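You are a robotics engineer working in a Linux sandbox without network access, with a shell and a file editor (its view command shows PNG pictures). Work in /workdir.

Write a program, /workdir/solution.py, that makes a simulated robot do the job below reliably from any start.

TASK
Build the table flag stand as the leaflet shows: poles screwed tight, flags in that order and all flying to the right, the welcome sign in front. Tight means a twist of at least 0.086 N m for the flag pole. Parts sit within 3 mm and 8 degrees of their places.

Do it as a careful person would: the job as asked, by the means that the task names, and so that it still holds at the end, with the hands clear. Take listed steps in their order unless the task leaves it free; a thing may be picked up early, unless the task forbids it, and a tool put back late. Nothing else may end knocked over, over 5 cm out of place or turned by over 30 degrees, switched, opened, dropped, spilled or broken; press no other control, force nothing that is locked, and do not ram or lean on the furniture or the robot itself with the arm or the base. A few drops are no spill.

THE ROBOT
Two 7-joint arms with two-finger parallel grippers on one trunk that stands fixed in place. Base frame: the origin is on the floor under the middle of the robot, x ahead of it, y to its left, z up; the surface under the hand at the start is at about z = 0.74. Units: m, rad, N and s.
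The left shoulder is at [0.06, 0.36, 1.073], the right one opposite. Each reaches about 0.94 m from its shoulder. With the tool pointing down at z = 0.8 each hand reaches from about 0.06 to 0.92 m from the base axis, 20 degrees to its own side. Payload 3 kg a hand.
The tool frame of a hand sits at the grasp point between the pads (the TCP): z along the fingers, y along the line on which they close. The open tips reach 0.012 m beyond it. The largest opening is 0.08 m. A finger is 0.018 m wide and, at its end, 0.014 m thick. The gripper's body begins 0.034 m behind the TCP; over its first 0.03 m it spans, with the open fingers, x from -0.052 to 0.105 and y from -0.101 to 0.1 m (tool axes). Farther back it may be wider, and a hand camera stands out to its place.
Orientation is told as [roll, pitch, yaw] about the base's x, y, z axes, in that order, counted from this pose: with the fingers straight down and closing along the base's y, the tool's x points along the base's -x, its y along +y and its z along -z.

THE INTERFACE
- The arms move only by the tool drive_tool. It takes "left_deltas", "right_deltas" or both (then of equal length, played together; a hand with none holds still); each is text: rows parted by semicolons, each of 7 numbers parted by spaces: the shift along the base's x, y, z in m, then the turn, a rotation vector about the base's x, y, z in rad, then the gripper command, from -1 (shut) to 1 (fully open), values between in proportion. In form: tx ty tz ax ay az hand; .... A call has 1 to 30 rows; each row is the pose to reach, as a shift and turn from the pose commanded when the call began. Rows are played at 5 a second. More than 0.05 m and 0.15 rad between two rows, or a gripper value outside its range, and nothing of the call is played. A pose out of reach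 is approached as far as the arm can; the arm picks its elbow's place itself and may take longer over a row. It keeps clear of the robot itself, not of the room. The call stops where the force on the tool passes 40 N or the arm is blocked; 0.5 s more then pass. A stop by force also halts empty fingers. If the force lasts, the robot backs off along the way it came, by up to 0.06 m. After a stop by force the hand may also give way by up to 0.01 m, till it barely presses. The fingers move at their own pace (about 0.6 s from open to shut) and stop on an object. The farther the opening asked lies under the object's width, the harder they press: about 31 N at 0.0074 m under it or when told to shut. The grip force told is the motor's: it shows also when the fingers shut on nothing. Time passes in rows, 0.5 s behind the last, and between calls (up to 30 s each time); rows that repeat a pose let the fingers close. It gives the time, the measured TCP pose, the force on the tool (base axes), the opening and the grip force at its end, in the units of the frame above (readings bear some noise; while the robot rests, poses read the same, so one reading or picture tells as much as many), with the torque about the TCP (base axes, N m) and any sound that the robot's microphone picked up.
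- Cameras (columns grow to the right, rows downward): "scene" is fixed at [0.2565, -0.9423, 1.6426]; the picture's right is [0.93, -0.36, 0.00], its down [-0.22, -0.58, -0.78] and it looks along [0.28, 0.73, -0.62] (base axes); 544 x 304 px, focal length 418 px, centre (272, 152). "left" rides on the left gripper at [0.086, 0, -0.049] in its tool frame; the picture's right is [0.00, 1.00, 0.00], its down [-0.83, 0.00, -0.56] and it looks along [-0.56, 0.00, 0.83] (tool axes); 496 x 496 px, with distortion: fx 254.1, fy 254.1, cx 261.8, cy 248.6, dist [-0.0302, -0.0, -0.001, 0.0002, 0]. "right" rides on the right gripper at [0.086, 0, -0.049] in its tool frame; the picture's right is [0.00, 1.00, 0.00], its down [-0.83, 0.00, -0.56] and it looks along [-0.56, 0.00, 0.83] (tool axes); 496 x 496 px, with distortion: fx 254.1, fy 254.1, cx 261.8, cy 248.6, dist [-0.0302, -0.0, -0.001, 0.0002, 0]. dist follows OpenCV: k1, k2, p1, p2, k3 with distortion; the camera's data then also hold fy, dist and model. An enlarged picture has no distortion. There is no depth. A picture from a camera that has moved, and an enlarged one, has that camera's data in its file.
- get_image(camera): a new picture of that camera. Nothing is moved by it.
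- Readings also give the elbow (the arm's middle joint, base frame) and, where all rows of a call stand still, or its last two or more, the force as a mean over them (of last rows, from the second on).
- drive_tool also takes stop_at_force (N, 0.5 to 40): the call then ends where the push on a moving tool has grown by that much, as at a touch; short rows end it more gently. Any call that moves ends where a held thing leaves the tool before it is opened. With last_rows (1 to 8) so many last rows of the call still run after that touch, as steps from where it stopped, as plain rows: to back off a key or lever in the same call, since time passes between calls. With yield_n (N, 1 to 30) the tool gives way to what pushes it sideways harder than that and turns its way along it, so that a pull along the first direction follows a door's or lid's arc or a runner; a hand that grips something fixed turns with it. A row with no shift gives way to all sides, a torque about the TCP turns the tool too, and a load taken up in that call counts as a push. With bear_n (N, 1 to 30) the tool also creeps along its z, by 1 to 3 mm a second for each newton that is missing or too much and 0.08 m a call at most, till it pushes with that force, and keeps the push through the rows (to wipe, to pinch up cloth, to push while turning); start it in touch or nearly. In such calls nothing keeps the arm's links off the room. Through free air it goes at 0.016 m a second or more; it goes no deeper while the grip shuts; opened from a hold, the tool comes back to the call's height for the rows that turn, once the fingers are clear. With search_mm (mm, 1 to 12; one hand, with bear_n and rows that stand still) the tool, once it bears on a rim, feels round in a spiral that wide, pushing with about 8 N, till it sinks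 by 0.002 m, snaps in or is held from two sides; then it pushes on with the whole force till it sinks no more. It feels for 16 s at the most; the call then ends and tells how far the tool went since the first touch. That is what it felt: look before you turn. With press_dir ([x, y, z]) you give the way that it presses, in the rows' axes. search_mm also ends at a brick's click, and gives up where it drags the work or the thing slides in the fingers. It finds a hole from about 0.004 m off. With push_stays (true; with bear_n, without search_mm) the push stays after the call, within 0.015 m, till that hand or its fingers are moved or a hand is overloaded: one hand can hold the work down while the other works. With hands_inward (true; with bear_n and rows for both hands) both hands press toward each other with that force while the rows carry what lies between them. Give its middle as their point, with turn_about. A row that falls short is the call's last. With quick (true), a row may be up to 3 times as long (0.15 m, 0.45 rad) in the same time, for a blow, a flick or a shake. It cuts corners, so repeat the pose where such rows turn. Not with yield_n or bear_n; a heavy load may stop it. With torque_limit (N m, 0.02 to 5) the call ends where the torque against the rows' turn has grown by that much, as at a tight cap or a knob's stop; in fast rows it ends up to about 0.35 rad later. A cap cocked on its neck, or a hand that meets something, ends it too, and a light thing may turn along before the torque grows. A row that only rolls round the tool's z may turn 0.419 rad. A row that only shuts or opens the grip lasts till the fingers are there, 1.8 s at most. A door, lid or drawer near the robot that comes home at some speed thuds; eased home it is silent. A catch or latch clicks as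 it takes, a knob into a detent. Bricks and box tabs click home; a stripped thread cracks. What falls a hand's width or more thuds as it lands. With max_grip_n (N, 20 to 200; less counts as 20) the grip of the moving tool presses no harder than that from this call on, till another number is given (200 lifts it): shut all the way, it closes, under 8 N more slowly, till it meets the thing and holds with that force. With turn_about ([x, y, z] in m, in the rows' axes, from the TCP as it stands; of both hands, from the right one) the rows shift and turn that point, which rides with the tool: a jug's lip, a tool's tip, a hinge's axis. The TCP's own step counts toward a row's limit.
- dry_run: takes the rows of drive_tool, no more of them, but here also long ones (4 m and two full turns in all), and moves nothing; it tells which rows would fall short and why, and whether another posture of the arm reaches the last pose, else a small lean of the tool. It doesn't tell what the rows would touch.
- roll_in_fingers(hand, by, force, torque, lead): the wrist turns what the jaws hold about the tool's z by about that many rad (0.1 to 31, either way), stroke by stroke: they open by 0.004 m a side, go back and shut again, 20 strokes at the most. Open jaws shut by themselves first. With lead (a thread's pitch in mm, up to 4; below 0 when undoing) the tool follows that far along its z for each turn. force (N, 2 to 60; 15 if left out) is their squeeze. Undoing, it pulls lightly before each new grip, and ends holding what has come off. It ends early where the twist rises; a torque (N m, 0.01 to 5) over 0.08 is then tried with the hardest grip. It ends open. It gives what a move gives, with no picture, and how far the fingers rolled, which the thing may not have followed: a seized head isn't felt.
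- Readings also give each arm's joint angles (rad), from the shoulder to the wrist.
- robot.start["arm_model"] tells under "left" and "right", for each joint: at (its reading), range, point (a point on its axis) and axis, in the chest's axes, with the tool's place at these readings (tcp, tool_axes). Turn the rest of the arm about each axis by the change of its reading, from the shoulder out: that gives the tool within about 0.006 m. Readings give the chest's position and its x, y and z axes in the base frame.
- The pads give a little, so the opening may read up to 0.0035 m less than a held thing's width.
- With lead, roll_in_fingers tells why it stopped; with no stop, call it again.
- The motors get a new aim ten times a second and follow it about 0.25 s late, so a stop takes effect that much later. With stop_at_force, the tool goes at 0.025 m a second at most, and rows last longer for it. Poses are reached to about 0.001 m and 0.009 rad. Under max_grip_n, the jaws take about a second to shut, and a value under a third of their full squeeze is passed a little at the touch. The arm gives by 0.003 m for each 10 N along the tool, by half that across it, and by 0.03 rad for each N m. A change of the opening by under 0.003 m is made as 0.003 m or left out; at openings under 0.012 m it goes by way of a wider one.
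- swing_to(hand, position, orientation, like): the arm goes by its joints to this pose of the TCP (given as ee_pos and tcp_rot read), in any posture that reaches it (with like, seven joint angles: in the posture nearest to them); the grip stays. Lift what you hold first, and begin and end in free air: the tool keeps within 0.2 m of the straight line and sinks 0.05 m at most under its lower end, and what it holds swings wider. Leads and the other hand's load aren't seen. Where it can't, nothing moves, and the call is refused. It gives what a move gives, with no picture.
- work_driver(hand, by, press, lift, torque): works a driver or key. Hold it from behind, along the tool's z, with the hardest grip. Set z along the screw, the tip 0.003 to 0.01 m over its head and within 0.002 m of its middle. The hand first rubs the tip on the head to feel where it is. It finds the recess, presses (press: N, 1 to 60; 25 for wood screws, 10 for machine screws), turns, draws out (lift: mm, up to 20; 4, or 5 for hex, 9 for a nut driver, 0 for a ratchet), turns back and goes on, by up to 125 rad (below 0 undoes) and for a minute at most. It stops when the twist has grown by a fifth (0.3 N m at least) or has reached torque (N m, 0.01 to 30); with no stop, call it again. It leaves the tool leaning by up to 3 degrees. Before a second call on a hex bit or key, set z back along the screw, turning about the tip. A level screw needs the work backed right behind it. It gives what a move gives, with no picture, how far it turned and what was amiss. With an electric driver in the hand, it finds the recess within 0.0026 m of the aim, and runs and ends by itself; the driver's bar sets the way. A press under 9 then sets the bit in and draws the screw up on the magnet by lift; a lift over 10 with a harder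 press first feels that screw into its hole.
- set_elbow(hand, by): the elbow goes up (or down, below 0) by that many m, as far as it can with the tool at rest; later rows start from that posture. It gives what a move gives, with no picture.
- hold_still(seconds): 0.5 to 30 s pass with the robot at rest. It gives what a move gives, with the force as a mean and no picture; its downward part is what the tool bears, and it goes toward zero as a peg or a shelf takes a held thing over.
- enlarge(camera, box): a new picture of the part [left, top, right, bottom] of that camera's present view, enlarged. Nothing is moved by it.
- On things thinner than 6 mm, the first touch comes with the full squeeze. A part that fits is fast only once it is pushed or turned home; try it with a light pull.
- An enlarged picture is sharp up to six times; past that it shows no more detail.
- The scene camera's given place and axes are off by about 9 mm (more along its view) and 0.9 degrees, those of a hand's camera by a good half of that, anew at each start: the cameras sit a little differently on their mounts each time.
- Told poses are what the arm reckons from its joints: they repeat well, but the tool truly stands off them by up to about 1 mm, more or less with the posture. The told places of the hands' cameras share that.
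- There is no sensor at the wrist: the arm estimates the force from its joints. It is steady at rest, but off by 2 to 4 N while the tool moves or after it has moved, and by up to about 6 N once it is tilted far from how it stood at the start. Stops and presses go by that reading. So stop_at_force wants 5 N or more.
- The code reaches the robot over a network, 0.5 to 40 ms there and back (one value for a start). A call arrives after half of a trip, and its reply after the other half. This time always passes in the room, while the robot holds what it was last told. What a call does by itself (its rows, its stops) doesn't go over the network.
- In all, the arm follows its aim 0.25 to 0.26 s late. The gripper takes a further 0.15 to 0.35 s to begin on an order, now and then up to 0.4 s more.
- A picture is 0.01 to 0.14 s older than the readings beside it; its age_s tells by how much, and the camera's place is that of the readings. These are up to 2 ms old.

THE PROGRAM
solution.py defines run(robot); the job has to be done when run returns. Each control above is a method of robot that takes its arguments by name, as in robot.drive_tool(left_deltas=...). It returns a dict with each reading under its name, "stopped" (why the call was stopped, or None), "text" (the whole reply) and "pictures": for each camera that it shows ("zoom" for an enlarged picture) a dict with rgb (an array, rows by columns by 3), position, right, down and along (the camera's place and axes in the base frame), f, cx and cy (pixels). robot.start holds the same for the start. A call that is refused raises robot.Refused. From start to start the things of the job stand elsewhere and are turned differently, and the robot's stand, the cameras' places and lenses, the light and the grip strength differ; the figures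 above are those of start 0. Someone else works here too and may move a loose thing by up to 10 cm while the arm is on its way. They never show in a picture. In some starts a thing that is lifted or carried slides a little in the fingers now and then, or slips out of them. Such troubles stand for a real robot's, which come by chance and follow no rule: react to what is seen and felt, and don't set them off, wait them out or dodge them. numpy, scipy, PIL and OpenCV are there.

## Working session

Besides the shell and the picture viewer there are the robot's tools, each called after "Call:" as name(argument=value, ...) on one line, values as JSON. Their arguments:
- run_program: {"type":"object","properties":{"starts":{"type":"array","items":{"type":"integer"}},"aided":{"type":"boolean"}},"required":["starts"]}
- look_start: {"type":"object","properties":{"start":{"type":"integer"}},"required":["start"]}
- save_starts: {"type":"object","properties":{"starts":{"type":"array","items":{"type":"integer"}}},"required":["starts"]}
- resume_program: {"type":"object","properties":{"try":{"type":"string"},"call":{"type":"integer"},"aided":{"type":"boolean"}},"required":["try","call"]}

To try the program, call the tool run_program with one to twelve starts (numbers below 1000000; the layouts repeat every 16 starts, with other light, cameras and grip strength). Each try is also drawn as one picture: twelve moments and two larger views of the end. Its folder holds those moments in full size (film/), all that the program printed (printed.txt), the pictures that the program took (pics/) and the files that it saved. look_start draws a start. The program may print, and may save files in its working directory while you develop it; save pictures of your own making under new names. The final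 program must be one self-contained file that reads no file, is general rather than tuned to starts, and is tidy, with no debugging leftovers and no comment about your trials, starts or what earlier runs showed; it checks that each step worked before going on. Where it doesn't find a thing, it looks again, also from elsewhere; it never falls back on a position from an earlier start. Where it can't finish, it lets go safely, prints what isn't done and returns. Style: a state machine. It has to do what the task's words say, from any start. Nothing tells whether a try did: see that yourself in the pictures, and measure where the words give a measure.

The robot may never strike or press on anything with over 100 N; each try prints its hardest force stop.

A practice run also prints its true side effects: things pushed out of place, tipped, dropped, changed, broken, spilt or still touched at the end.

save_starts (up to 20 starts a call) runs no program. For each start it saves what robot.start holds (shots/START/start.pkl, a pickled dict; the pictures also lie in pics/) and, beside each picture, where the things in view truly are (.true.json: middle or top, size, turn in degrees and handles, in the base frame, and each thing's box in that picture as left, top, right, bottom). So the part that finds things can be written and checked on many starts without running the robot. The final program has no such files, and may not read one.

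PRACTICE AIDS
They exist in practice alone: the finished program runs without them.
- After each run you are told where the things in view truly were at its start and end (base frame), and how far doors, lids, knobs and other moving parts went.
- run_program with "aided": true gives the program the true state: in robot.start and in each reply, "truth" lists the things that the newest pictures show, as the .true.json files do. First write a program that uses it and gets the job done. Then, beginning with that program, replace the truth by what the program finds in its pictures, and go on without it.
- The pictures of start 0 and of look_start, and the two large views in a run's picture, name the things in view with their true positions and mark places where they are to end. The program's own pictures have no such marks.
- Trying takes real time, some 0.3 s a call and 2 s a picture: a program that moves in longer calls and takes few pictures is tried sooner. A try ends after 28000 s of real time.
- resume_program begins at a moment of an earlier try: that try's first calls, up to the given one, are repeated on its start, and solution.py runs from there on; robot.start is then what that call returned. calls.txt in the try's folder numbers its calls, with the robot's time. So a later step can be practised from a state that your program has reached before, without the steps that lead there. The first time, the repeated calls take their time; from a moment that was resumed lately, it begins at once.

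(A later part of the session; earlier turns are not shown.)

```bash
cd /workdir && cat src/h_plan.py
```

```text
# ------------------------------------------------------------------ planning
# A grip is the pose of the tool in the frame of the part that it holds.

YAWS = np.radians(np.arange(0, 360, 15))
WIDE = {"rosette": 50 * MM, "pole": 26 * MM, "flag": 24 * MM, "finial": 32 * MM, "sign": 14 * MM}
CRUISE = TABLE + 0.26       # whatever is above this height passes over everything
SHUT_TIPS = skin([brick((-9, 9), (-14, 14), (-12, 12))], 2 * MM)
EASY = 2.0                  # an effort below this leaves room to spare


def grip_for(kind, yaw=0.0, pitch=0.0, along=0.0):
    tips = 12 * MM * math.cos(pitch) + 9 * MM * abs(math.sin(pitch))
    height = {"rosette": tips + 2 * MM, "pole": POLE_LENGTH - 16 * MM, "flag": FLAG_HEIGHT - 4 * MM,
              "finial": BALL_HEIGHT, "sign": SIGN_HEIGHT - 1 * MM}[kind]
    return Pose([along, 0, height], tool_frame(yaw, pitch))


def fitting_grips(kind):
    """The upright grips in which a part can be fitted."""
    return [grip_for(kind, yaw) for yaw in ((0,) if kind in ROUND else (0, math.pi))]


def fetching_grips(kind):
    """Grips that only serve to bring a part nearer: leaning ones, and those off the middle of a flat part."""
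    pitches = np.radians([0, 15, 25, 35, 45, -15, -25])
    if kind in ROUND:
        return [grip_for(kind, 0, pitch) for pitch in pitches]
    offsets, rise = ((0, 0.03, 0.05, 0.07), 0.0) if kind == "flag" else ((0, 0.02, 0.04, -0.02, -0.04), 4 * MM)
    return [grip_for(kind, *way).raised(rise) for way in itertools.product((0, math.pi), pitches, offsets)]


def holds(kind, pose, grip):
    """The poses in which the tool can hold a part that has this pose; a round part may be turned."""
    return [spun(pose, yaw) @ grip for yaw in (YAWS if kind in ROUND else (0,))]


def overhead(arm, pose, hang):
    """Where the tool cruises above a pose, with something that hangs this far below it."""
    return arm.pulled_in(Pose(at_height(pose.p, max(pose.p[2], CRUISE + hang)), pose.R))


def column(arm, pose, rise=0.05, hang=0.06):
    """Some of the poses on the way down to a pose, whose last part is plumb."""
    low = pose.raised(rise)
    way = overhead(arm, low, hang).p - low.p
    return [pose, pose.raised(rise / 2), low] + [low.shifted(share * way) for share in (0.2, 0.45, 0.7)]


def cheapest(rated, nothing=(math.inf, None)):
    return min(rated, key=lambda item: item[0], default=nothing)


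def easiest(arm, poses, opening, points, rise=0.05):
    """Of some poses of the tool, the one that is easiest to come down to, after its effort."""
    return cheapest((effort(arm, column(arm, pose, rise), opening, points), pose) for pose in poses if arm.slack(pose) > 0)


def withdrawn(pose, distance):
    """A leaning tool's pose, drawn back on the level."""
    return pose.shifted(-distance * unit(at_height(pose.R[:, 2], 0)))


def pushing(flag_pose, axes, gap):
    """The pose in which the tips of shut fingers stand this far behind the top of a flag's panel."""
    tips = SHUT_TIPS @ axes.T @ flag_pose.R
    height = -9 * MM - tips[:, 2].min()
    return Pose(flag_pose([0.06, gap - tips[tips[:, 2] + height < 2 * MM, 1].min(), FLAG_HEIGHT + height]), axes)


def backed(pose, distance):
    """A tool's pose, drawn back along its fingers."""
    return pose @ Pose([0, 0, -distance])


# The flags leave no room for an upright hand over the slot.  So the sign goes into the slot's mouth
# leaning to the front, and the finger that it then rests on raises it until it drops in.
SIGN_LEAN = math.radians(44)
LEANING_SIGN = Pose([0, 1.6 * MM, -1.5 * MM], turn([SIGN_LEAN, 0, 0]))


def righting(slot, grip):
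    """The poses in which the front one of the open fingers raises the leaning sign."""
    tip = np.array([0, -math.copysign(WIDE["sign"] / 2, grip.R[1, 1]), 12 * MM])
    poses = []
    for share in np.linspace(0, 1, 19):
        sign = slot @ Pose(LEANING_SIGN.p * (1, 1 - share, 1), turn([(1 - share) * SIGN_LEAN, 0, 0]))
        axes = slot.R @ turn([SIGN_LEAN + share * math.radians(9), 0, 0]) @ grip.R
        poses.append(Pose(sign([grip.p[0], -1.5 * MM, (23 + 5 * math.sqrt(share)) * MM]) - axes @ tip, axes))
    return poses


# How a part is to be taken.  It goes to its post, or only nearer if that is None;
# swing tells how far a flag has to be pushed round on its peg first.
Plan = collections.namedtuple("Plan", "cost arm thing grasp post swing", defaults=[None] * 4 + [0.0])
NO_PLAN = Plan(math.inf)


class Planner:
    def __init__(self, scene, arms):
        self.scene, self.arms = scene, arms

    def grasp(self, arm, thing, grip, points):
        """The easiest pose of the tool for taking a part, after its effort."""
        if thing.kind not in ROUND:
            points = np.r_[points, thing.points]
        return easiest(arm, holds(thing.kind, thing.pose, grip), WIDE[thing.kind], points)

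    def delivery(self, arm, kind, grip, post, part=None):
        """The easiest pose of the tool with a part just over its seat, after its effort."""
        if kind == "sign":
            points = self.scene.points_later(part)
            leaning, poses = self.scene.slot @ LEANING_SIGN @ grip, righting(self.scene.slot, grip)
            cost = max(effort(arm, [leaning] + column(arm, backed(leaning, 0.06)), 3 * MM, points),
                       effort(arm, poses[::6] + column(arm, backed(poses[-1], 0.06)), WIDE[kind], points))
            return cost / 3, leaning
        points = self.scene.points(part, *self.scene.on_post(post))
        poses = holds(kind, self.scene.seat(kind, post).raised(3 * MM), grip)
        return easiest(arm, poses, WIDE[kind], points, ENTRIES[kind] - SEATS[kind] + 20 * MM)

    def direct(self, things, post):
        """The best plan to take one of some like parts straight to a post."""
        plans, kind = [], things[0].kind
        for arm, grip in itertools.product(self.arms, fitting_grips(kind)):
            delivery = self.delivery(arm, kind, grip, post, things[0] if len(things) == 1 else None)[0]
            for thing in things if delivery < math.inf else ():
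                cost, grasp = self.grasp(arm, thing, grip, self.scene.points(thing))
                # Parts far to the right go first, while there are posts that the right arm reaches.
                first = 4 * (thing.pose.p[1] - min(other.pose.p[1] for other in things)) if kind != "pole" else 0.0
                plans.append(Plan(cost + delivery + min(first, 1.5), arm, thing, grasp, post))
        return cheapest(plans, NO_PLAN)

    def swings(self, thing):
        """The angles by which a flag in the rack can be swung toward the robot without striking anything."""
        rack = self.scene.find("rack")
        if thing.kind != "flag" or thing.pose.p[2] < RACK_TOP - 5 * MM:
            return []
        points = self.scene.points(thing, rack)
        points = points[np.linalg.norm(points - thing.pose.p, axis=1) < 0.13]
        free = []
        for swing in wrap(rack.pose.yaw - thing.pose.yaw - np.radians([20, 35, 50, 62, 74])):
            own = spun(thing.pose, swing).inverse()(points)
            if np.linalg.norm(own - np.clip(own, (0, 0, 0), (0.085, 0, FLAG_HEIGHT)), axis=1).min(initial=1) < 9 * MM:
                break
            free += [swing] if swing < -0.2 else []
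        return free

    def fetch(self, things):
        """The best plan to bring one of some parts nearer."""
        plans = []
        for thing in things:
            points = self.scene.points(thing)
            for swing in [0.0] + self.swings(thing):
                swung = Thing(thing.kind, spun(thing.pose, swing))
                for arm, grip in itertools.product(self.arms, fetching_grips(thing.kind)):
                    cost, grasp = self.grasp(arm, swung, grip, points)
                    plans.append(Plan(cost + 15 * abs(grip.p[0]) + 0.7 * bool(swing), arm, thing, grasp, None, swing))
        return cheapest(plans, NO_PLAN)

    def next_move(self, things, post):
        """A plan that brings one of the parts to a post, or else nearer to it."""
        plan = self.direct(things, post)
        if plan.cost > 2 * EASY:
            fetch = self.fetch([thing for thing in things if not thing.fetched])
            if fetch.cost + 1.0 < plan.cost:
                return fetch
        if plan.cost == math.inf:
            raise Trouble(f"no arm can bring a {things[0].kind} to its post")
        return plan

    def hemmed_in(self):
        """The parts that the erected poles and their flags would keep the arms from."""
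        def blocked(thing):
            grips = fitting_grips("finial") if thing.kind == "finial" else fetching_grips("sign")
            points = self.scene.points_later(thing)
            return all(self.grasp(arm, thing, grip, points)[0] > EASY for arm in self.arms for grip in grips)

        return [thing for thing in self.scene.loose("finial", "sign") if not thing.fetched and blocked(thing)]

    def free_spots(self, thing):
        """Places on the bare table between the arms, the best first."""
        points = np.concatenate([self.scene.points(thing), self.scene.points_later(thing)])[:, :2]
        spots = [np.array([x, y, TABLE]) for x in np.arange(0.35, 0.72, 0.03) for y in np.arange(-0.3, 0.46, 0.03)]
        rooms = [np.linalg.norm(points - spot[:2], axis=1).min() for spot in spots]
        order = np.argsort([abs(spot[1]) + 0.5 * abs(spot[0] - 0.42) - 3 * min(room, 0.08) for spot, room in zip(spots, rooms)])
        return [spots[k] for k in order if rooms[k] > 0.04]

    def put_down(self, arm, thing, grip, post):
        """The pose in which a held part is best left on the table, to go on from there with ease."""
        kind, now = thing.kind, self.scene.points(thing)
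        then = self.scene.points_later(thing) if kind in ("finial", "sign") else now
        takers = [(taker, taking) for taker in self.arms for taking in fitting_grips(kind)]
        if kind not in ROUND:
            takers = [way for way in takers if self.delivery(way[0], kind, way[1], post, thing)[0] < 1.5 * EASY]
        best = math.inf, None
        for spot in self.free_spots(thing)[:60]:
            poses = [spun(Pose(spot), yaw) for yaw in YAWS]
            rated = [(easiest(arm, [pose @ grip], WIDE[kind], now)[0], pose) for pose in poses]
            for cost, pose in sorted(rated, key=lambda item: item[0])[:1 if kind in ROUND else 8]:
                there = Thing(kind, pose)
                if cost < best[0] and KDTree(now).query(there.points)[0].min() > 0.02 and there.points[:, 0].min() > 0.325:
                    onward = [self.grasp(taker, there, taking, then)[0] for taker, taking in takers]
                    best = cheapest([best, (max(cost - 0.5, (max if kind in ROUND else min)(onward, default=9)), pose)])
            if best[0] < EASY:
                break
        if best[1] is None:
            raise Trouble(f"there is no room to put a {kind} down")
        return best[1]

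    def swing_stroke(self, flag, swing):
        """The arm that pushes a flag round on its peg, and its poses; the tool may straighten as it comes nearer."""
        points, rated = self.scene.points(flag), []
        for arm, yaw, pitch in itertools.product(self.arms, YAWS, np.radians([0, 15, 25, 35, -15, -22, -28, -35])):
            start = pushing(flag.pose, tool_frame(yaw, pitch), 5 * MM)
            cost = easiest(arm, [start], 0.0, np.r_[points, flag.points])[0]
            for straightening in (0.0, 0.5) if cost < math.inf else ():
                poses = [pushing(spun(flag.pose, share * swing), tool_frame(yaw, pitch * (1 - share * straightening)), 0.0)
                         for share in np.linspace(0, 1, 13)]
                rated.append((cost + effort(arm, poses[4:12:4] + column(arm, poses[-1]), 0.0, points), arm, [start] + poses))
        cost, arm, poses = cheapest(rated, (math.inf, None, None))
        if cost == math.inf:
            raise Trouble("no arm can swing a flag round")
        return arm, poses

    def panel_grip(self, flag):
        """The arm that can turn a mounted flag to the right by its panel, and its grip."""
        points, seat = self.scene.points(flag), self.scene.seat("flag", flag.post)
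        grips = [Pose([0.05, 0, FLAG_HEIGHT + 2 * MM], tool_frame(yaw)) for yaw in (0, math.pi)]
        return cheapest((effort(arm, column(arm, flag.pose @ grip) + [seat @ grip], WIDE["flag"], points), arm, grip)
                        for arm in self.arms for grip in grips)[1:]

    def face_view(self, thing, arms):
        """An arm, and the pose from which its camera has a free look at the face of a flat thing."""
        points, middle, rated = self.scene.points(), thing.points.mean(0), []
        others = self.scene.points(thing, *self.scene.loose(*FIXTURES))
        for arm, side, height in itertools.product(arms, (1, -1), (0.10, 0.16, 0.22, 0.28)):
            place = middle + height * UP - side * (0.8 * height - 0.04) * thing.pose.R[:, 1]
            pose = Pose(place, tool_frame(thing.pose.yaw + side * math.pi / 2))
            line = np.linspace(middle, (pose @ MOUNT).p, 12)
            hidden = KDTree(others).query(line[1:])[0].min() < 0.02
            rated.append((effort(arm, column(arm, pose), Arm.OPEN, points) + 3 * height + 3 * hidden + 0.3 * (side < 0), arm, pose))
        cost, arm, pose = cheapest(rated)
        if cost == math.inf:
            raise Trouble(f"no arm can look at the {thing.kind}")
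        return arm, pose

    def wrench_stroke(self, arm, pole):
        """The poses of a tightening stroke, with the tool leaning far enough for its body to pass the pole's tip."""
        point, points = pole.pose.p + (SHOULDER_HEIGHT - 12 * MM) * UP, self.scene.points(pole)
        rated = []
        for yaw in arm.azimuth(point) + np.radians(np.arange(-90, 121, 15)):
            stroke = [Pose(point, tool_frame(yaw - angle, -1.1)) for angle in np.arange(0, 0.41, 0.05)]
            cost = effort(arm, stroke[::4] + column(arm, withdrawn(stroke[0], 0.06)), 30 * MM, points)
            rated.append((cost + 0.3 * abs(yaw - 0.2 - arm.azimuth(point)), stroke))
        for cost, stroke in sorted(rated, key=lambda item: item[0]):
            if cost < math.inf and arm.can_follow(arm.line(arm.pose, stroke[0], Arm.TRAVEL) + stroke):
                return stroke
        raise Trouble("there is no room to tighten a pole")
```

```bash
cd /workdir && cat src/j_work.py
```

```text
# ------------------------------------------------------------------ skills

class Worker:
    """The motions and measurements that the job is made of."""

    def __init__(self, robot):
        self.robot = robot
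        self.arms = [Arm(robot, name) for name in HANDS]
        self.scene = Scene()
        self.planner = Planner(self.scene, self.arms)
        self.load = None    # the part that is held
        self.holder = None  # the arm that holds it
        self.grip = None

    @property
    def load_pose(self):
        return self.holder.pose @ self.grip.inverse()

    # -------- getting about

    def hang(self, arm):
        """How far below the tool's point the hand and its load can reach."""
        if arm is not self.holder:
            return 0.06
        return max(0.06, arm.pose.p[2] - self.load_pose(SKINS[self.load.kind])[:, 2].min())

    def travel(self, arm, goal):
        """Goes to a pose, with the other arm out of the way."""
        for other in self.arms:
            if other is not arm:
                self.park(other)
        self.cross(arm, goal)

    def cross(self, arm, goal):
        """Goes straight to a pose if there is room for that, else over everything."""
        arm.raise_elbow()
        start, hang = arm.pose, self.hang(arm)
        poses = arm.line(start, goal, Arm.NEAR)
        if arm is self.holder or not self.scene.things or effort(arm, poses, arm.asked, self.scene.points()) > EASY:
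            first, last = overhead(arm, start, hang), overhead(arm, goal, hang)
            poses = (arm.line(start, first, 0.025) + [first] + arm.line(first, last, Arm.TRAVEL) + [last]
                     + arm.line(last, goal, 0.025))
        arm.follow(poses + [goal])

    def park(self, arm):
        parking = Pose([0.40, 0.64 * arm.side, 1.08], tool_frame())
        if np.linalg.norm(arm.pose.p - parking.p) > 0.01:
            self.cross(arm, parking)

    # -------- measuring

    def screens(self, view, thing):
        """The pieces of other things that may hide a thing, or be taken for it."""
        def distance(other):
            return np.linalg.norm(other.points.mean(0) - view.eye.p)

        return [piece for other in self.scene.things if other is not thing and other.kind not in FIXTURES
                and (other.golden and thing.golden or distance(other) < distance(thing)) for piece in other.pieces]

    def measure(self, view, thing, spread, reach, screens=None, guesses=None, pivot=(0, 0, 0), shape=None):
        """A thing's pose in a picture, from the best of some guesses; Trouble if it isn't there."""
        screens = self.screens(view, thing) if screens is None else screens
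        fits = [fit([view], shape or thing.shape, guess, thing.feature, spread, reach, screens, pivot)
                for guess in guesses or [thing.pose]]
        pose, quality = max(fits, key=lambda found: found[1])
        if quality < 0.5:
            raise Trouble(f"a {thing.kind} is not where it was expected")
        return pose

    def sight(self, arm, thing, reach):
        """Measures a standing thing from where the hand is."""
        points = thing.points
        view = arm.look(points[points[:, 2] > points[:, 2].max() - 0.06], reach + (3 if thing.kind in ROUND else 12) * MM)
        spread = {"flag": (8, 8, 0.3, 3, 3, 100), "sign": (8, 8, 0.3, 3, 0, 20),
                  "pole": (5, 5, 0.3, 8, 8, 0)}.get(thing.kind, (8, 8, 0.2, 0, 0, 0))
        turns = {"flag": (0.0, -0.15, 0.15), "sign": np.arange(-4, 5) * 0.025}.get(thing.kind, (0.0,))
        shape = SIGN_EDGE if thing.kind == "sign" else thing.shape
        thing.pose = self.measure(view, thing, spread, reach, guesses=[spun(thing.pose, angle) for angle in turns], shape=shape)

    def sight_post(self, view, target):
        """Measures where a post stands, by its flag if it has one and then by its topmost part."""
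        scene, post = self.scene, target.post
        flag = scene.find("flag", post)
        screens = [piece for other in scene.things if other.post != post and other.golden or other is self.load
                   for piece in other.pieces]
        if flag:
            found = self.measure(view, flag, (6, 6, 0.2, 0, 0, 60), 8 * MM, screens)
            scene.shift_post(post, found.p - flag.pose.p)
            flag.pose = found
            screens += flag.pieces
        tip = POLE_LENGTH * UP if target.kind == "pole" else np.zeros(3)
        lean = 3 if target.kind == "pole" else 0
        found = self.measure(view, target, (6, 6, 0.05, lean, lean, 0), (2 if flag else 8) * MM, screens, pivot=tip)
        scene.shift_post(post, found(tip) - target.pose(tip))

    def check_load(self, views):
        """Measures how the held part sits in the fingers; it may slide and turn between the pads."""
        tool, part = views[0].tool, self.load
        part.pose = tool @ self.grip.inverse()
        shape, screens = [self.grip.inverse()(piece) for piece in part.shape], self.screens(views[0], part)
        spread = (2, 0.3, 2, 5, 30, 0 if part.kind in ROUND else 5)
        if part.kind == "finial":       # its ball mirrors the hand, and so has no clear outline
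            shape, screens, spread = shape[:1], screens + part.pieces[1:], (0.3, 0.3, 2, 15, 15, 0)
        pose, quality = fit(views, shape, tool, part.feature, spread, 6 * MM, screens)
        if quality < 0.5:
            raise Trouble(f"the {part.kind} has shifted in the fingers")
        part.pose = pose @ self.grip.inverse()
        self.grip = part.pose.inverse() @ tool

    def check_seat(self, arm, part):
        """Measures a mounted part from where the hand is.  Returns how far it is too high, and turned."""
        seat = self.scene.seat(part.kind, part.post)
        if part.kind == "sign":
            view, shape, screens = self.sight_slot(arm, part), SIGN_IN_SLOT, []
            part.pose, spread = self.scene.seat(part.kind, part.post), (1, 0.3, 4, 20, 20, 3)
        else:
            view, shape, screens = arm.look(part.points, 8 * MM), part.shape, None
            spread = (0.4, 0.4, 3, 0, 0, 80 * (part.kind == "flag"))
        guesses = [spun(part.pose, angle) for angle in ((0, -0.15, 0.15) if part.kind == "flag" else (0,))]
        part.pose = self.measure(view, part, spread, 6 * MM, screens, guesses, shape=shape)
        return part.pose.p[2] - seat.p[2], 0.0 if part.kind in ROUND else wrap(part.pose.yaw - seat.yaw)

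    def look_at_load(self):
        return self.holder.look(self.load_pose(SKINS[self.load.kind]), 8 * MM)

    def vantage(self, arm, poses, target):
        """Of some poses of the tool, a free one from which the target and the load show against a plain background."""
        tip = target.points[target.points[:, 2].argmax()]
        golden = np.concatenate([thing.points for thing in self.scene.things
                                 if thing.golden and thing is not self.load and thing.post != target.post])
        points = self.scene.points(self.load)

        def cost(pose):
            eye = (pose @ MOUNT).p
            rays = (golden - eye) / np.linalg.norm(golden - eye, axis=1, keepdims=True)
            apart = [np.linalg.norm(rays - unit(point - eye), axis=1).min() for point in (tip, (pose @ self.grip.inverse()).p)]
            return effort(arm, [pose], arm.asked, points) + 3 * math.exp(-apart[0] / 0.04) + 2 * math.exp(-apart[1] / 0.06)

        return min(poses, key=cost)

    # -------- taking and leaving

    def come_down(self, arm, goal, height):
        """Comes to a pose from straight above, ready to stop at a touch."""
        arm.move(goal.raised(height))
        for force in (9, 12):
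            if not arm.feel(goal.p - arm.pose.p, Arm.GENTLE, force):
                return arm.settle(goal, 0.6 * MM)
        raise Trouble("the fingers met something on their way down")

    def grasp(self, arm, thing, grasp):
        """Looks at a part from close by and shuts the fingers on it.  Returns the grip."""
        grip, expected = thing.pose.inverse() @ grasp, thing.pose
        arm.asked = WIDE[thing.kind]
        self.travel(arm, arm.pulled_in(grasp.raised(0.055)))
        self.sight(arm, thing, 14 * MM)
        if thing.kind == "pole":
            tip = POLE_LENGTH * UP
            thing.pose = Pose(thing.pose(tip) - tip, expected.R)
        grasp = Pose(thing.pose.p, yawed(thing.pose.yaw)) @ grip
        self.come_down(arm, grasp, thing.points[:, 2].max() - grasp.p[2] + 20 * MM)
        arm.jaws(0.0)
        if not arm.holds():
            raise Trouble(f"the fingers missed the {thing.kind}")
        return grip @ Pose(grasp.inverse()(arm.pose.p) * (1, 0, 1))     # the pads centre the part

    def take(self, arm, thing, grasp):
        self.grip = self.grasp(arm, thing, grasp)
        self.load, self.holder = thing, arm
        arm.move(arm.pose.raised({"flag": 0.05, "pole": 0.04, "sign": 0.02}.get(thing.kind, 0.03)), 8 * MM)
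        if thing.kind != "sign":
            self.check_load([self.look_at_load()])

    def let_go(self, post=None):
        """Opens the fingers, leaving the part on the table or on a post."""
        self.load.pose, self.load.post = self.load_pose, post
        self.holder.jaws(WIDE[self.load.kind])
        self.load = self.holder = self.grip = None

    def lower(self, level, step):
        """Lowers the held part until its foot is at a level, or rests on something.  Returns what is missing."""
        for force in (8, 11):
            way = self.load_pose.p[2] - level
            if way > 0.8 * MM:
                self.holder.feel(-way * UP, step, force)
        return self.load_pose.p[2] - level

    def put_down(self, post):
        """Stands the held part on the table, where it can be taken again for its post."""
        arm, part = self.holder, self.load
        pose = self.planner.put_down(arm, part, self.grip, post)
        self.travel(arm, pose.raised(0.03) @ self.grip)
        if part.kind != "sign":
            self.check_load([self.look_at_load()])
        arm.move(pose.raised(5 * MM) @ self.grip, 8 * MM)
        self.lower(TABLE + 0.1 * MM, Arm.CREEP)
        for _ in range(0 if part.kind in ROUND else 2):     # a plate on its edge falls over if it is let go at once
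            arm.jaws(arm.opening + 3.3 * MM)
        self.let_go()
        part.pose, part.fetched = Pose(at_height(part.pose.p, TABLE), yawed(part.pose.yaw)), True
        arm.move(arm.pose.raised(0.055), 10 * MM)
        self.sight(arm, part, 8 * MM)

    def swing(self, flag, angle):
        """Pushes a flag round on its peg, until its panel is within reach."""
        goal = flag.pose.yaw + angle
        arm, poses = self.planner.swing_stroke(flag, angle)
        arm.asked = 0.0
        self.travel(arm, arm.pulled_in(poses[0].raised(0.055)))
        expected = flag.pose
        self.sight(arm, flag, 14 * MM)
        mend = Pose(flag.pose.p, yawed(flag.pose.yaw)) @ expected.inverse()
        poses = [Pose(mend(pose.p), pose.R) for pose in poses]
        self.come_down(arm, poses[0], 18 * MM)
        arm.follow(poses, stop_at_force=14)
        flag.pose = Pose(flag.pose.p, yawed(goal))
        off = 4 * MM * flag.pose.R[:, 1]
        arm.follow([arm.pose.shifted(off)] + arm.line(arm.pose.shifted(off), arm.pose.shifted(off + 0.055 * UP), Arm.NEAR))
        self.sight(arm, flag, 8 * MM)

    # -------- fitting

    def line_up(self, post):
        """Brings the held part just over its post, by a picture that shows both.  Returns the pose of its seat."""
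        arm, part, scene = self.holder, self.load, self.scene
        kind = part.kind
        cost, seated = self.planner.delivery(arm, kind, self.grip, post, part)
        if cost == math.inf:
            raise Trouble(f"the {kind} can't be brought to its post")
        axes = yawed((seated @ self.grip.inverse()).yaw)
        entry = ENTRIES[kind] - SEATS[kind]
        target = scene.find({"rosette": "stud", "pole": "rosette"}.get(kind, "pole"), post)
        over = Pose(scene.seat(kind, post).p, axes).raised(entry + 20 * MM) @ self.grip
        self.travel(arm, self.vantage(arm, [over @ Pose([0, y, 0]) for y in (-0.02, 0.02, -0.03, 0.03, -0.04, 0.04)], target))

        part.pose = self.load_pose
        own = SKINS[kind]
        foot = part.pose(own[(own[:, 2] < 0.06) & (np.linalg.norm(own[:, :2], axis=1) < 0.02)])
        top = target.points[target.points[:, 2] > target.points[:, 2].max() - 0.025]
        view = arm.look(np.r_[foot, top], 9 * MM)
        self.check_load([view, self.look_at_load()] if kind in ("pole", "flag") else [view])
        self.sight_post(view, target)
        seat = Pose(scene.seat(kind, post).p, axes)
        if kind == "pole":
            over = view.tool.shifted(seat.raised(entry).p - part.pose.p)
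        else:
            over = seat.raised(entry) @ self.grip
        high, low = over.raised(15 * MM), over.raised(2 * MM)
        arm.follow(arm.line(arm.pose, high, Arm.NEAR) + arm.line(high, low, 7 * MM))
        arm.settle(low, point=self.grip.inverse().p)
        return seat

    def thread_on(self, post):
        """Gets the held part's hole onto its post.  Returns the pose of its seat."""
        arm, kind = self.holder, self.load.kind
        inside = BASE_TOP + ENTRIES[kind] - 4 * MM
        for attempt in range(3):
            seat = self.line_up(post)
            arm.feel(-8 * MM * UP)
            if self.load_pose.p[2] > inside:
                arm.play([arm.pose] * 6, bear_n=5, **({"search_mm": 3} if attempt else {}))
            if self.load_pose.p[2] < inside:
                return seat
            arm.move(arm.pose.raised(20 * MM))
        raise Trouble(f"the {kind} does not go onto its post")

    def slide_on(self, post):
        """Slides the held rosette or flag down its post."""
        arm, part = self.holder, self.load
        seat = self.thread_on(post)
        if self.lower(seat.p[2] + 0.5 * MM, Arm.GENTLE) > 4 * MM:
            raise Trouble(f"the {part.kind} sticks on its post")
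        self.let_go(post)
        part.pose = seat
        arm.move(arm.pose.raised(0.05), 10 * MM)

    def press_on(self, post):
        """Pushes the held finial home."""
        arm, part = self.holder, self.load
        seat = self.thread_on(post)
        arm.play([arm.pose] * 10, bear_n=20)
        self.let_go(post)
        part.pose = seat
        arm.move(arm.pose.raised(0.05), 10 * MM)

    def sight_slot(self, arm, sign):
        """A picture of the sign and of the slot, whose place is measured by the nearest rosette."""
        scene = self.scene
        rosette = min((scene.find("rosette", post) for post in (1, 2)), key=lambda it: flat_distance(it.pose.p, (arm.pose @ MOUNT).p))
        view = arm.look(np.r_[sign.points, rosette.points], 8 * MM)
        shift = self.measure(view, rosette, (3, 3, 0.3, 0, 0, 0), 5 * MM, scene.find("pole", rosette.post).pieces).p - rosette.pose.p
        for post in POSTS:
            scene.shift_post(post, shift)
        return view

    def slot_in(self, post):
        """Sets the held sign's foot into the slot's mouth, and raises the sign until it drops in."""
        arm, sign, scene = self.holder, self.load, self.scene
        self.travel(arm, backed(scene.slot @ LEANING_SIGN @ self.grip, 0.06))
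        arm.move(backed(arm.pose, -0.045), 8 * MM)
        for attempt in range(5):
            sign.pose = self.load_pose
            view = self.sight_slot(arm, sign)
            sign.pose = self.measure(view, sign, (5, 0.5, 0.3, 10, 3, 3), 6 * MM, [], pivot=self.grip.p)
            self.grip = sign.pose.inverse() @ view.tool
            mouth = scene.slot @ LEANING_SIGN
            if attempt and np.all(np.abs(mouth.inverse()(sign.pose.p)) < (0.9 * MM, 1.3 * MM, 2 * MM)):
                break
            ready = backed(mouth @ self.grip, 5 * MM)
            arm.move(backed(arm.pose, 5 * MM * bool(attempt)))
            arm.move(ready, 5 * MM)
            arm.settle(ready)
            arm.feel(5.7 * MM * ready.R[:, 2], force=8)
        else:
            raise Trouble("the sign does not find the slot")
        poses = righting(scene.slot, self.grip)
        self.let_go(post)
        sign.pose = scene.seat("sign", post)
        arm.follow(arm.line(arm.pose, poses[0], 2 * MM) + poses + poses[-1:] * 4, stop_at_force=15)
        arm.move(backed(arm.pose, 0.06), 8 * MM)

    def screw_on(self, post):
        """Sets the held pole onto its stud and spins it down by its tip."""
        arm, part = self.holder, self.load
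        seat = self.thread_on(post)
        self.load = self.holder = self.grip = None
        part.post, part.pose = post, seat
        self.spin(arm)

    def spin(self, arm):
        for _ in range(3):
            arm.reply = self.robot.roll_in_fingers(hand=arm.name, by=31, force=30, torque=0.1, lead=1.0)
            if arm.reply["stopped"]:
                break
        arm.asked = WIDE["pole"]
        arm.follow([arm.pose] * 3 + arm.line(arm.pose, arm.pose.raised(0.05), 10 * MM))

    def wrench(self, arm, pole):
        """Tightens a pole by its thick shaft, where the fingers have twice the lever, until they slip."""
        stroke = self.planner.wrench_stroke(arm, pole)
        arm.asked = 30 * MM
        outside = withdrawn(stroke[0], 0.06)
        self.travel(arm, outside)
        view = arm.look(pole.points, 8 * MM)
        self.measure(view, pole, (3, 3, 3, 3, 3, 0), 6 * MM, [])
        for _ in range(2):
            arm.move(stroke[0], 10 * MM)
            arm.settle(stroke[0], 0.6 * MM)
            arm.jaws(0.0)
            arm.play([Pose(arm.pose.p, pose.R @ stroke[0].R.T @ arm.pose.R) for pose in stroke])
            arm.jaws(30 * MM)
        arm.move(stroke[0], 10 * MM)
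        arm.move(outside)
```

```bash
cd /workdir && cat src/k_job.py o_log.py o_r.py build.py sub.py t9.py
```

```text
# ------------------------------------------------------------------ the job

class State(enum.Enum):
    SURVEY = "survey"
    CALIBRATE = "calibrate"
    CHOOSE = "choose"
    SWING = "swing_flag"
    TAKE = "take_part"
    PUT_DOWN = "put_part_down"
    FIT = "fit_part"
    TIGHTEN = "tighten"
    CHECK = "check"
    INSPECT = "inspect"
    RECOVER = "recover"
    FINISH = "finish"
    END = None


class Job(Worker):
    """The state machine.  Each state's method does its step and returns the next state."""

    def __init__(self, robot):
        super().__init__(robot)
        self.views = []
        self.plan = NO_PLAN
        self.post = None        # the post that is being worked on
        self.calibrated = False
        self.state = State.SURVEY

    def run(self):
        while self.state is not State.END:
            self.state = self.step()

    def step(self):
        try:
            return getattr(self, self.state.value)()
        except (Trouble, self.robot.Refused) as trouble:
            print(f"{self.state.name}: {trouble}")
            return State.RECOVER

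    def survey(self):
        self.photograph()
        self.map_table()
        return State.CHOOSE if self.calibrated else State.CALIBRATE

    def calibrate(self):
        for arm in self.arms:
            self.calibrate_arm(arm)
        self.calibrated = True
        self.map_table()
        return State.CHOOSE

    def choose(self):
        scene, planner = self.scene, self.planner
        kind = next((kind for kind in STEPS if scene.empty_posts(kind)), None)
        if kind is None:
            return State.INSPECT
        if kind == "pole" and len(scene.empty_posts(kind)) == len(POSTS):
            self.plan, self.post = planner.fetch(planner.hemmed_in()), SLOT_POST
            if self.plan.cost < math.inf:
                return State.TAKE
        self.post = scene.empty_posts(kind)[-1]
        things = [thing for thing in scene.loose(kind) if kind != "flag" or thing.colour == FLAG_ORDER[self.post]]
        if not things:
            raise Trouble(f"a {kind} is missing")
        self.plan = planner.next_move(things, self.post)
        return State.SWING if self.plan.swing else State.TAKE

    def swing_flag(self):
        self.swing(self.plan.thing, self.plan.swing)
        return State.CHOOSE

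    def take_part(self):
        self.take(self.plan.arm, self.plan.thing, self.plan.grasp)
        return State.PUT_DOWN if self.plan.post is None else State.FIT

    def put_part_down(self):
        self.put_down(self.post)
        return State.CHOOSE

    def fit_part(self):
        kind = self.load.kind
        {"rosette": self.slide_on, "pole": self.screw_on, "flag": self.slide_on, "finial": self.press_on,
         "sign": self.slot_in}[kind](self.post)
        return State.TIGHTEN if kind == "pole" else State.CHECK

    def tighten(self):
        self.wrench(self.plan.arm, self.plan.thing)
        self.plan.thing.done = True
        return State.CHOOSE

    def check(self):
        part = self.plan.thing
        high, turned = self.check_seat(self.plan.arm, part)
        print("check", part.kind, part.post, round(high / MM, 1), round(math.degrees(turned), 1))
        if abs(high) > 2.5 * MM or abs(turned) > 0.09:
            raise Trouble(f"the {part.kind} does not sit as it should")
        part.done = True
        return State.CHOOSE

    def inspect(self):
        return State.FINISH

    def recover(self):
        return State.END

    def finish(self):
        for arm in self.arms:
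            self.park(arm)
        return State.END

    def photograph(self):
        for arm in self.arms:
            self.park(arm)
        self.views = []
        for arm, ys in zip(self.arms, ((0.45, 0.18), (-0.35, -0.08))):
            views = []
            for x, y in ((0.42, ys[0]), (0.66, ys[0]), (0.66, ys[1]), (0.42, ys[1])):
                arm.move(Pose([x, y, 1.12], tool_frame()), Arm.TRAVEL)
                views.append(arm.picture([42, 0, 482, 440]))
            arm.camera.grey = table_tint(views)
            self.views += views
            self.park(arm)

    def map_table(self):
        survey = Survey(self.views)
        base = survey.base()
        block, poles = survey.block()
        flags = survey.flags()
        things = [Thing("base", base), Thing("block", block), Thing("rack", flags["green"])]
        things += [Thing("stud", Pose(base(STUD_PLACES[post])), post=post) for post in POSTS]
        things += [Thing("pole", Pose(place)) for place in poles]
        things += [Thing("flag", pose, colour) for colour, pose in flags.items()]
        things.append(Thing("sign", flags["green"] @ Pose(SIGN_IN_RACK)))
        survey.hide([piece for thing in things if thing.kind == "pole" for piece in thing.pieces])
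        for kind, places in zip(("rosette", "finial"), survey.loose_parts()):
            things += [Thing(kind, Pose(place)) for place in places]
        self.scene.things = things
        self.scene.clutter = survey.clutter([piece for thing in things for piece in thing.pieces])

    def calibration_poses(self, arm, place):
        middle = arm.twisted(place, np.zeros(3), 0.0).yaw
        groups = [[Pose(at_height(place, TABLE + height), tool_frame(middle + yaw)) for yaw in yaws]
                  for height, yaws in ((0.28, (0, -1.5, 1.5)), (0.12, (1.5, 0, -1.5)))]
        for shift, roll in ((0.05, 0), (-0.05, 0), (0, 0.4), (0, -0.4)):
            groups.append([Pose(place, tool_frame(middle, 0, roll)) @ Pose([0, shift, -0.135])])
        return groups

    def calibrate_arm(self, arm):
        points = self.scene.points()

        def awkwardness(thing):
            poses = sum(self.calibration_poses(arm, thing.pose.p), [])
            return effort(arm, poses, Arm.OPEN, points) + flat_distance(thing.pose.p, (0.58, 0.12 * arm.side))

        thing = min(self.scene.loose("rosette", "finial"), key=awkwardness)
        groups = []
        for poses in self.calibration_poses(arm, thing.pose.p):
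            groups.append([])
            for pose in poses:
                self.travel(arm, pose)
                groups[-1].append(arm.look(thing.pose.p + 0.01 * UP, 0.038))
        left = calibrate(arm.camera, groups, thing.shape, thing.pose.p)
        print("cal", arm.name, thing.kind, thing.pose.p, awkwardness(thing), left, arm.camera.mend, arm.camera.lift)
        self.park(arm)


def run(robot):
    Job(robot).run()
import pickle,time,os,traceback
np.set_printoptions(precision=2,suppress=True,linewidth=220)
class Logged:
    def __init__(s,robot,n=0): s._r=robot; s.n=n; s.start=robot.start; s.Refused=robot.Refused; s.last=robot.start
    def __getattr__(s,k):
        f=getattr(s._r,k)
        def g(**kw):
            s.n+=1; o=f(**kw)
            if k not in('enlarge','get_image','dry_run'):
                s.last=o
                h=kw.get('hand') or ('left' if 'left_deltas' in kw else 'right'); ex={a:b for a,b in kw.items() if 'deltas' not in a and a!='hand'}
                rows=kw.get(h+'_deltas','').split(';')
                if VERB or ex or o['stopped']:
                    print('  #%d %s %s n%d %s p%s F%s T%s op%.1f g%.0f %s'%(s.n,k[:5],h[0],len(rows),ex or '',np.round(np.array(o[h+'_ee_pos'])*1000,1).tolist(),o[h+'_contact_force'],o[h+'_wrist_torque'],o[h+'_opening']*1000,o[h+'_grasp_force'],(o['stopped'] or '')[:60]),
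                          {a:b for a,b in o.items() if not a.startswith(('left','right','chest','stopped')) and a not in('text','stopped','clock','pictures','truth')} or '')
            return o
        return g
VERB=False; LOG=[None]; FITS=[]
_fit=fit
def fit(views,shape,guess,feature,spread,reach,behind=(),pivot=(0,0,0)):
    p,q=_fit(views,shape,guess,feature,spread,reach,behind,pivot)
    if spread[0]!=30 and shape is not SIGN_EDGE:
        d=guess.inverse()@p; n=LOG[0].n; v=views[-1]; name='fit_%03d_%d'%(n,len(FITS)); FITS.append(name)
        print('  %s q%.2f d%s r%s'%(name,q,d.p*1000,np.round(turn_of(d.R)*1000)))
        im=v.rgb[...,::-1].copy(); m=cv2.dilate(v.cover(v.hand_pieces()+list(behind)),np.ones((7,7),np.uint8))
        P,_=outline(v,[p(x) for x in shape],m,5.0)
        for x in v.project(P): cv2.circle(im,tuple(np.round(x).astype(int)),1,(255,0,255),-1)
        im=im[::-1,::-1].copy(); cv2.putText(im,'%s %.2f'%(name[4:],q),(5,22),0,0.7,(255,255,255),2); cv2.imwrite(name+'.jpg',im)
        pickle.dump(dump((views,shape,guess,spread,reach,list(behind),pivot,getattr(feature,'__name__',''),[c.cell_contents for c in feature.__closure__ or ()])),open(name+'.pkl','wb'))
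    return p,q
def dump(o,memo=None):
    memo={} if memo is None else memo
    if type(o) in(list,tuple): return type(o)(dump(x,memo) for x in o)
    if isinstance(o,dict): return {k:dump(v,memo) for k,v in o.items() if k not in('pictures','truth') }
    if isinstance(o,Logged): return {'@':'robot'}
    if isinstance(o,State): return {'@':'State','v':o.name}
    if isinstance(o,Plan): return {'@':'Plan','v':[dump(x,memo) for x in o]}
    if type(o).__name__ in globals() and type(o) is globals()[type(o).__name__] and hasattr(o,'__dict__') and not isinstance(o,Rotation):
        if id(o) not in memo:
            memo[id(o)]=d={'@':type(o).__name__}; d.update({k:dump(v,memo) for k,v in o.__dict__.items() if k!='views'})
        return memo[id(o)]
    return o
def undump(o,robot=None,memo=None):
    memo={} if memo is None else memo
    if isinstance(o,(list,tuple)): return type(o)(undump(x,robot,memo) for x in o)
    if isinstance(o,dict):
        if o.get('@')=='robot': return robot
        if o.get('@')=='State': return State[o['v']]
        if o.get('@')=='Plan': return Plan(*undump(o['v'],robot,memo))
        if '@' in o:
            if id(o) not in memo:
                c=globals()[o['@']]; memo[id(o)]=x=c.__new__(c); x.__dict__.update({k:undump(v,robot,memo) for k,v in o.items() if k!='@'})
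            return memo[id(o)]
        return {k:undump(v,robot,memo) for k,v in o.items()}
    return o
def checkpoint(job,name=''):
    print('== checkpoint',job.robot.n,name); pickle.dump(dump(job),open('job_%03d.pkl'%job.robot.n,'wb'))
def begin(robot):
    if 'RESUME' in globals():
        r=LOG[0]=Logged(robot,RESUME[0]); job=undump(pickle.loads(RESUME[1]),r); job.views=[]
        for a in job.arms: a.reply=robot.start
        for t in job.scene.things: t.__dict__={**Thing('pole',None).__dict__,**t.__dict__}
        return job
    LOG[0]=Logged(robot); return Job(LOG[0])
def snap(arm,name,pts,margin):
    v=arm.look(pts,margin); cv2.imwrite('snap_%03d_%s.jpg'%(LOG[0].n,name),v.rgb[::-1,::-1,::-1]); return v
STOP=True
def truth(job,tag):
    o=job.robot.get_image(camera='scene'); T=list(o.get('truth') or [])
    for h in HANDS: T+=job.robot.get_image(camera=h).get('truth') or []
    seen=set()
    for t in T:
        k=(t['name'],tuple(t['centre']))
        if k not in seen: seen.add(k); print('   T',t['name'],t['centre'],t.get('yaw'),t.get('tilt'))
    for t in job.scene.things:
        if t.kind!='stud': print('   B',t.kind,t.colour or '',t.post,np.round(t.points.mean(0),3).tolist(),round(math.degrees(t.pose.yaw)))
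_step=Job.step; SUM=[]
def step(s):
    st=s.state
    if st in(State.CHOOSE,State.RECOVER,State.INSPECT,State.FIT,State.TIGHTEN): pickle.dump(dump(s),open('job_%03d.pkl'%s.robot.n,'wb'))
    p=s.plan; t0=time.process_time()
    print('== %d %s'%(s.robot.n,st.name),*((p.thing.colour or p.thing.kind,s.post,p.arm.name,'%.1f'%p.cost) if p.thing and st in(State.TAKE,State.SWING) else ()))
    try: nx=getattr(s,st.value)()
    except (Trouble,s.robot.Refused) as e:
        where=[f.name for f in traceback.extract_tb(e.__traceback__)][2:]
        print('!! %d %s: %s'%(s.robot.n,st.name,e),where); SUM.append('%d %s %s: %s %s'%(s.robot.n,st.name,p.thing and p.thing.kind,e,where[-3:])); print('   text:',s.robot.last['text'][-400:].replace('\n',' | '))
        s.state=st; pickle.dump(dump(s),open('job_%03d.pkl'%s.robot.n,'wb'))
        if STOP: truth(s,'trouble'); return State.END
        return s.troubled(e)
    return nx
Job.step=step
def run(robot):
    job=begin(robot)
    try: job.run()
    finally:
        print('\n'*1+'.'*1500); print('SUM',job.robot.n,sum(t.done for t in job.scene.things),SUM)
import glob,sys
# build.py [overlay files...] [runs/X/job_N.pkl]
s=''.join(open(f).read() for f in sorted(glob.glob('/workdir/src/*.py')))
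for f in sys.argv[1:]:
    s+='\n\n'+('RESUME=(%d,%r)\n'%(int(f[:-4].split('_')[-1]),open(f,'rb').read()) if f.endswith('.pkl') else open(f).read())
open('/workdir/solution.py','w').write(s)
compile(s,'solution.py','exec'); print(len(s.splitlines()),'lines')
def sub(f,a,b):
    f='/workdir/'+f; s=open(f).read(); assert s.count(a)==1,(f,a,s.count(a)); open(f,'w').write(s.replace(a,b))
from dev import *
import os,copy
class R0: pass
def scene_of(s):
    f='v/scene%d.pkl'%s
    cl,T=pickle.load(open(f,'rb')); sc=Scene(); sc.clutter=cl; sc.things=[Thing(k,Pose(**p),c,po) for k,p,c,po in T]; return sc
if __name__=='__main__':
  for s in [int(a) for a in sys.argv[1:]]:
    sc=scene_of(s); r=R0(); r.start={}; arms=[Arm(r,h) for h in HANDS]; P=Planner(sc,arms); out=[]; t0=time.time()
    def do(p,post):
        t=p.thing; n=(t.colour or t.kind)[:3]
        if p.swing:
            a,_=P.swing_stroke(t,p.swing); t.pose=spun(t.pose,p.swing); out.append('swing%s%.0f'%(a.name[0].upper(),math.degrees(p.swing)))
        elif p.post is None:
            g=t.pose.inverse()@p.grasp; q=P.put_down(p.arm,t,g,post)
            out.append('[%s %s%.1f t%.0f x%.0f >%.2f,%.2f]'%(n,p.arm.name[0].upper(),p.cost,math.degrees(p.grasp.lean),g.p[0]*1000,*q.p[:2])); t.pose=q; t.fetched=True
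        else: out.append('%s%d%s%.1f'%(n,post,p.arm.name[0].upper(),p.cost)); t.post=post; t.pose=sc.seat(t.kind,post)
    try:
      for kind in('rosette','pole','flag','finial','sign'):
        if kind=='pole':
            while P.hemmed_in():
                p=P.fetch(P.hemmed_in())
                if p.cost==math.inf: out.append('NOFETCH'); break
                do(p,4)
        while sc.empty_posts(kind):
            post=sc.empty_posts(kind)[-1]
            T=[t for t in sc.loose(kind) if t.colour in(None,('blue','yellow','red','green',None)[post])]
            do(P.next_move(T,post),post)
    except Trouble as e: out.append('FAIL '+str(e))
    print(s,*out,'%.0fs'%(time.time()-t0),flush=True)
```

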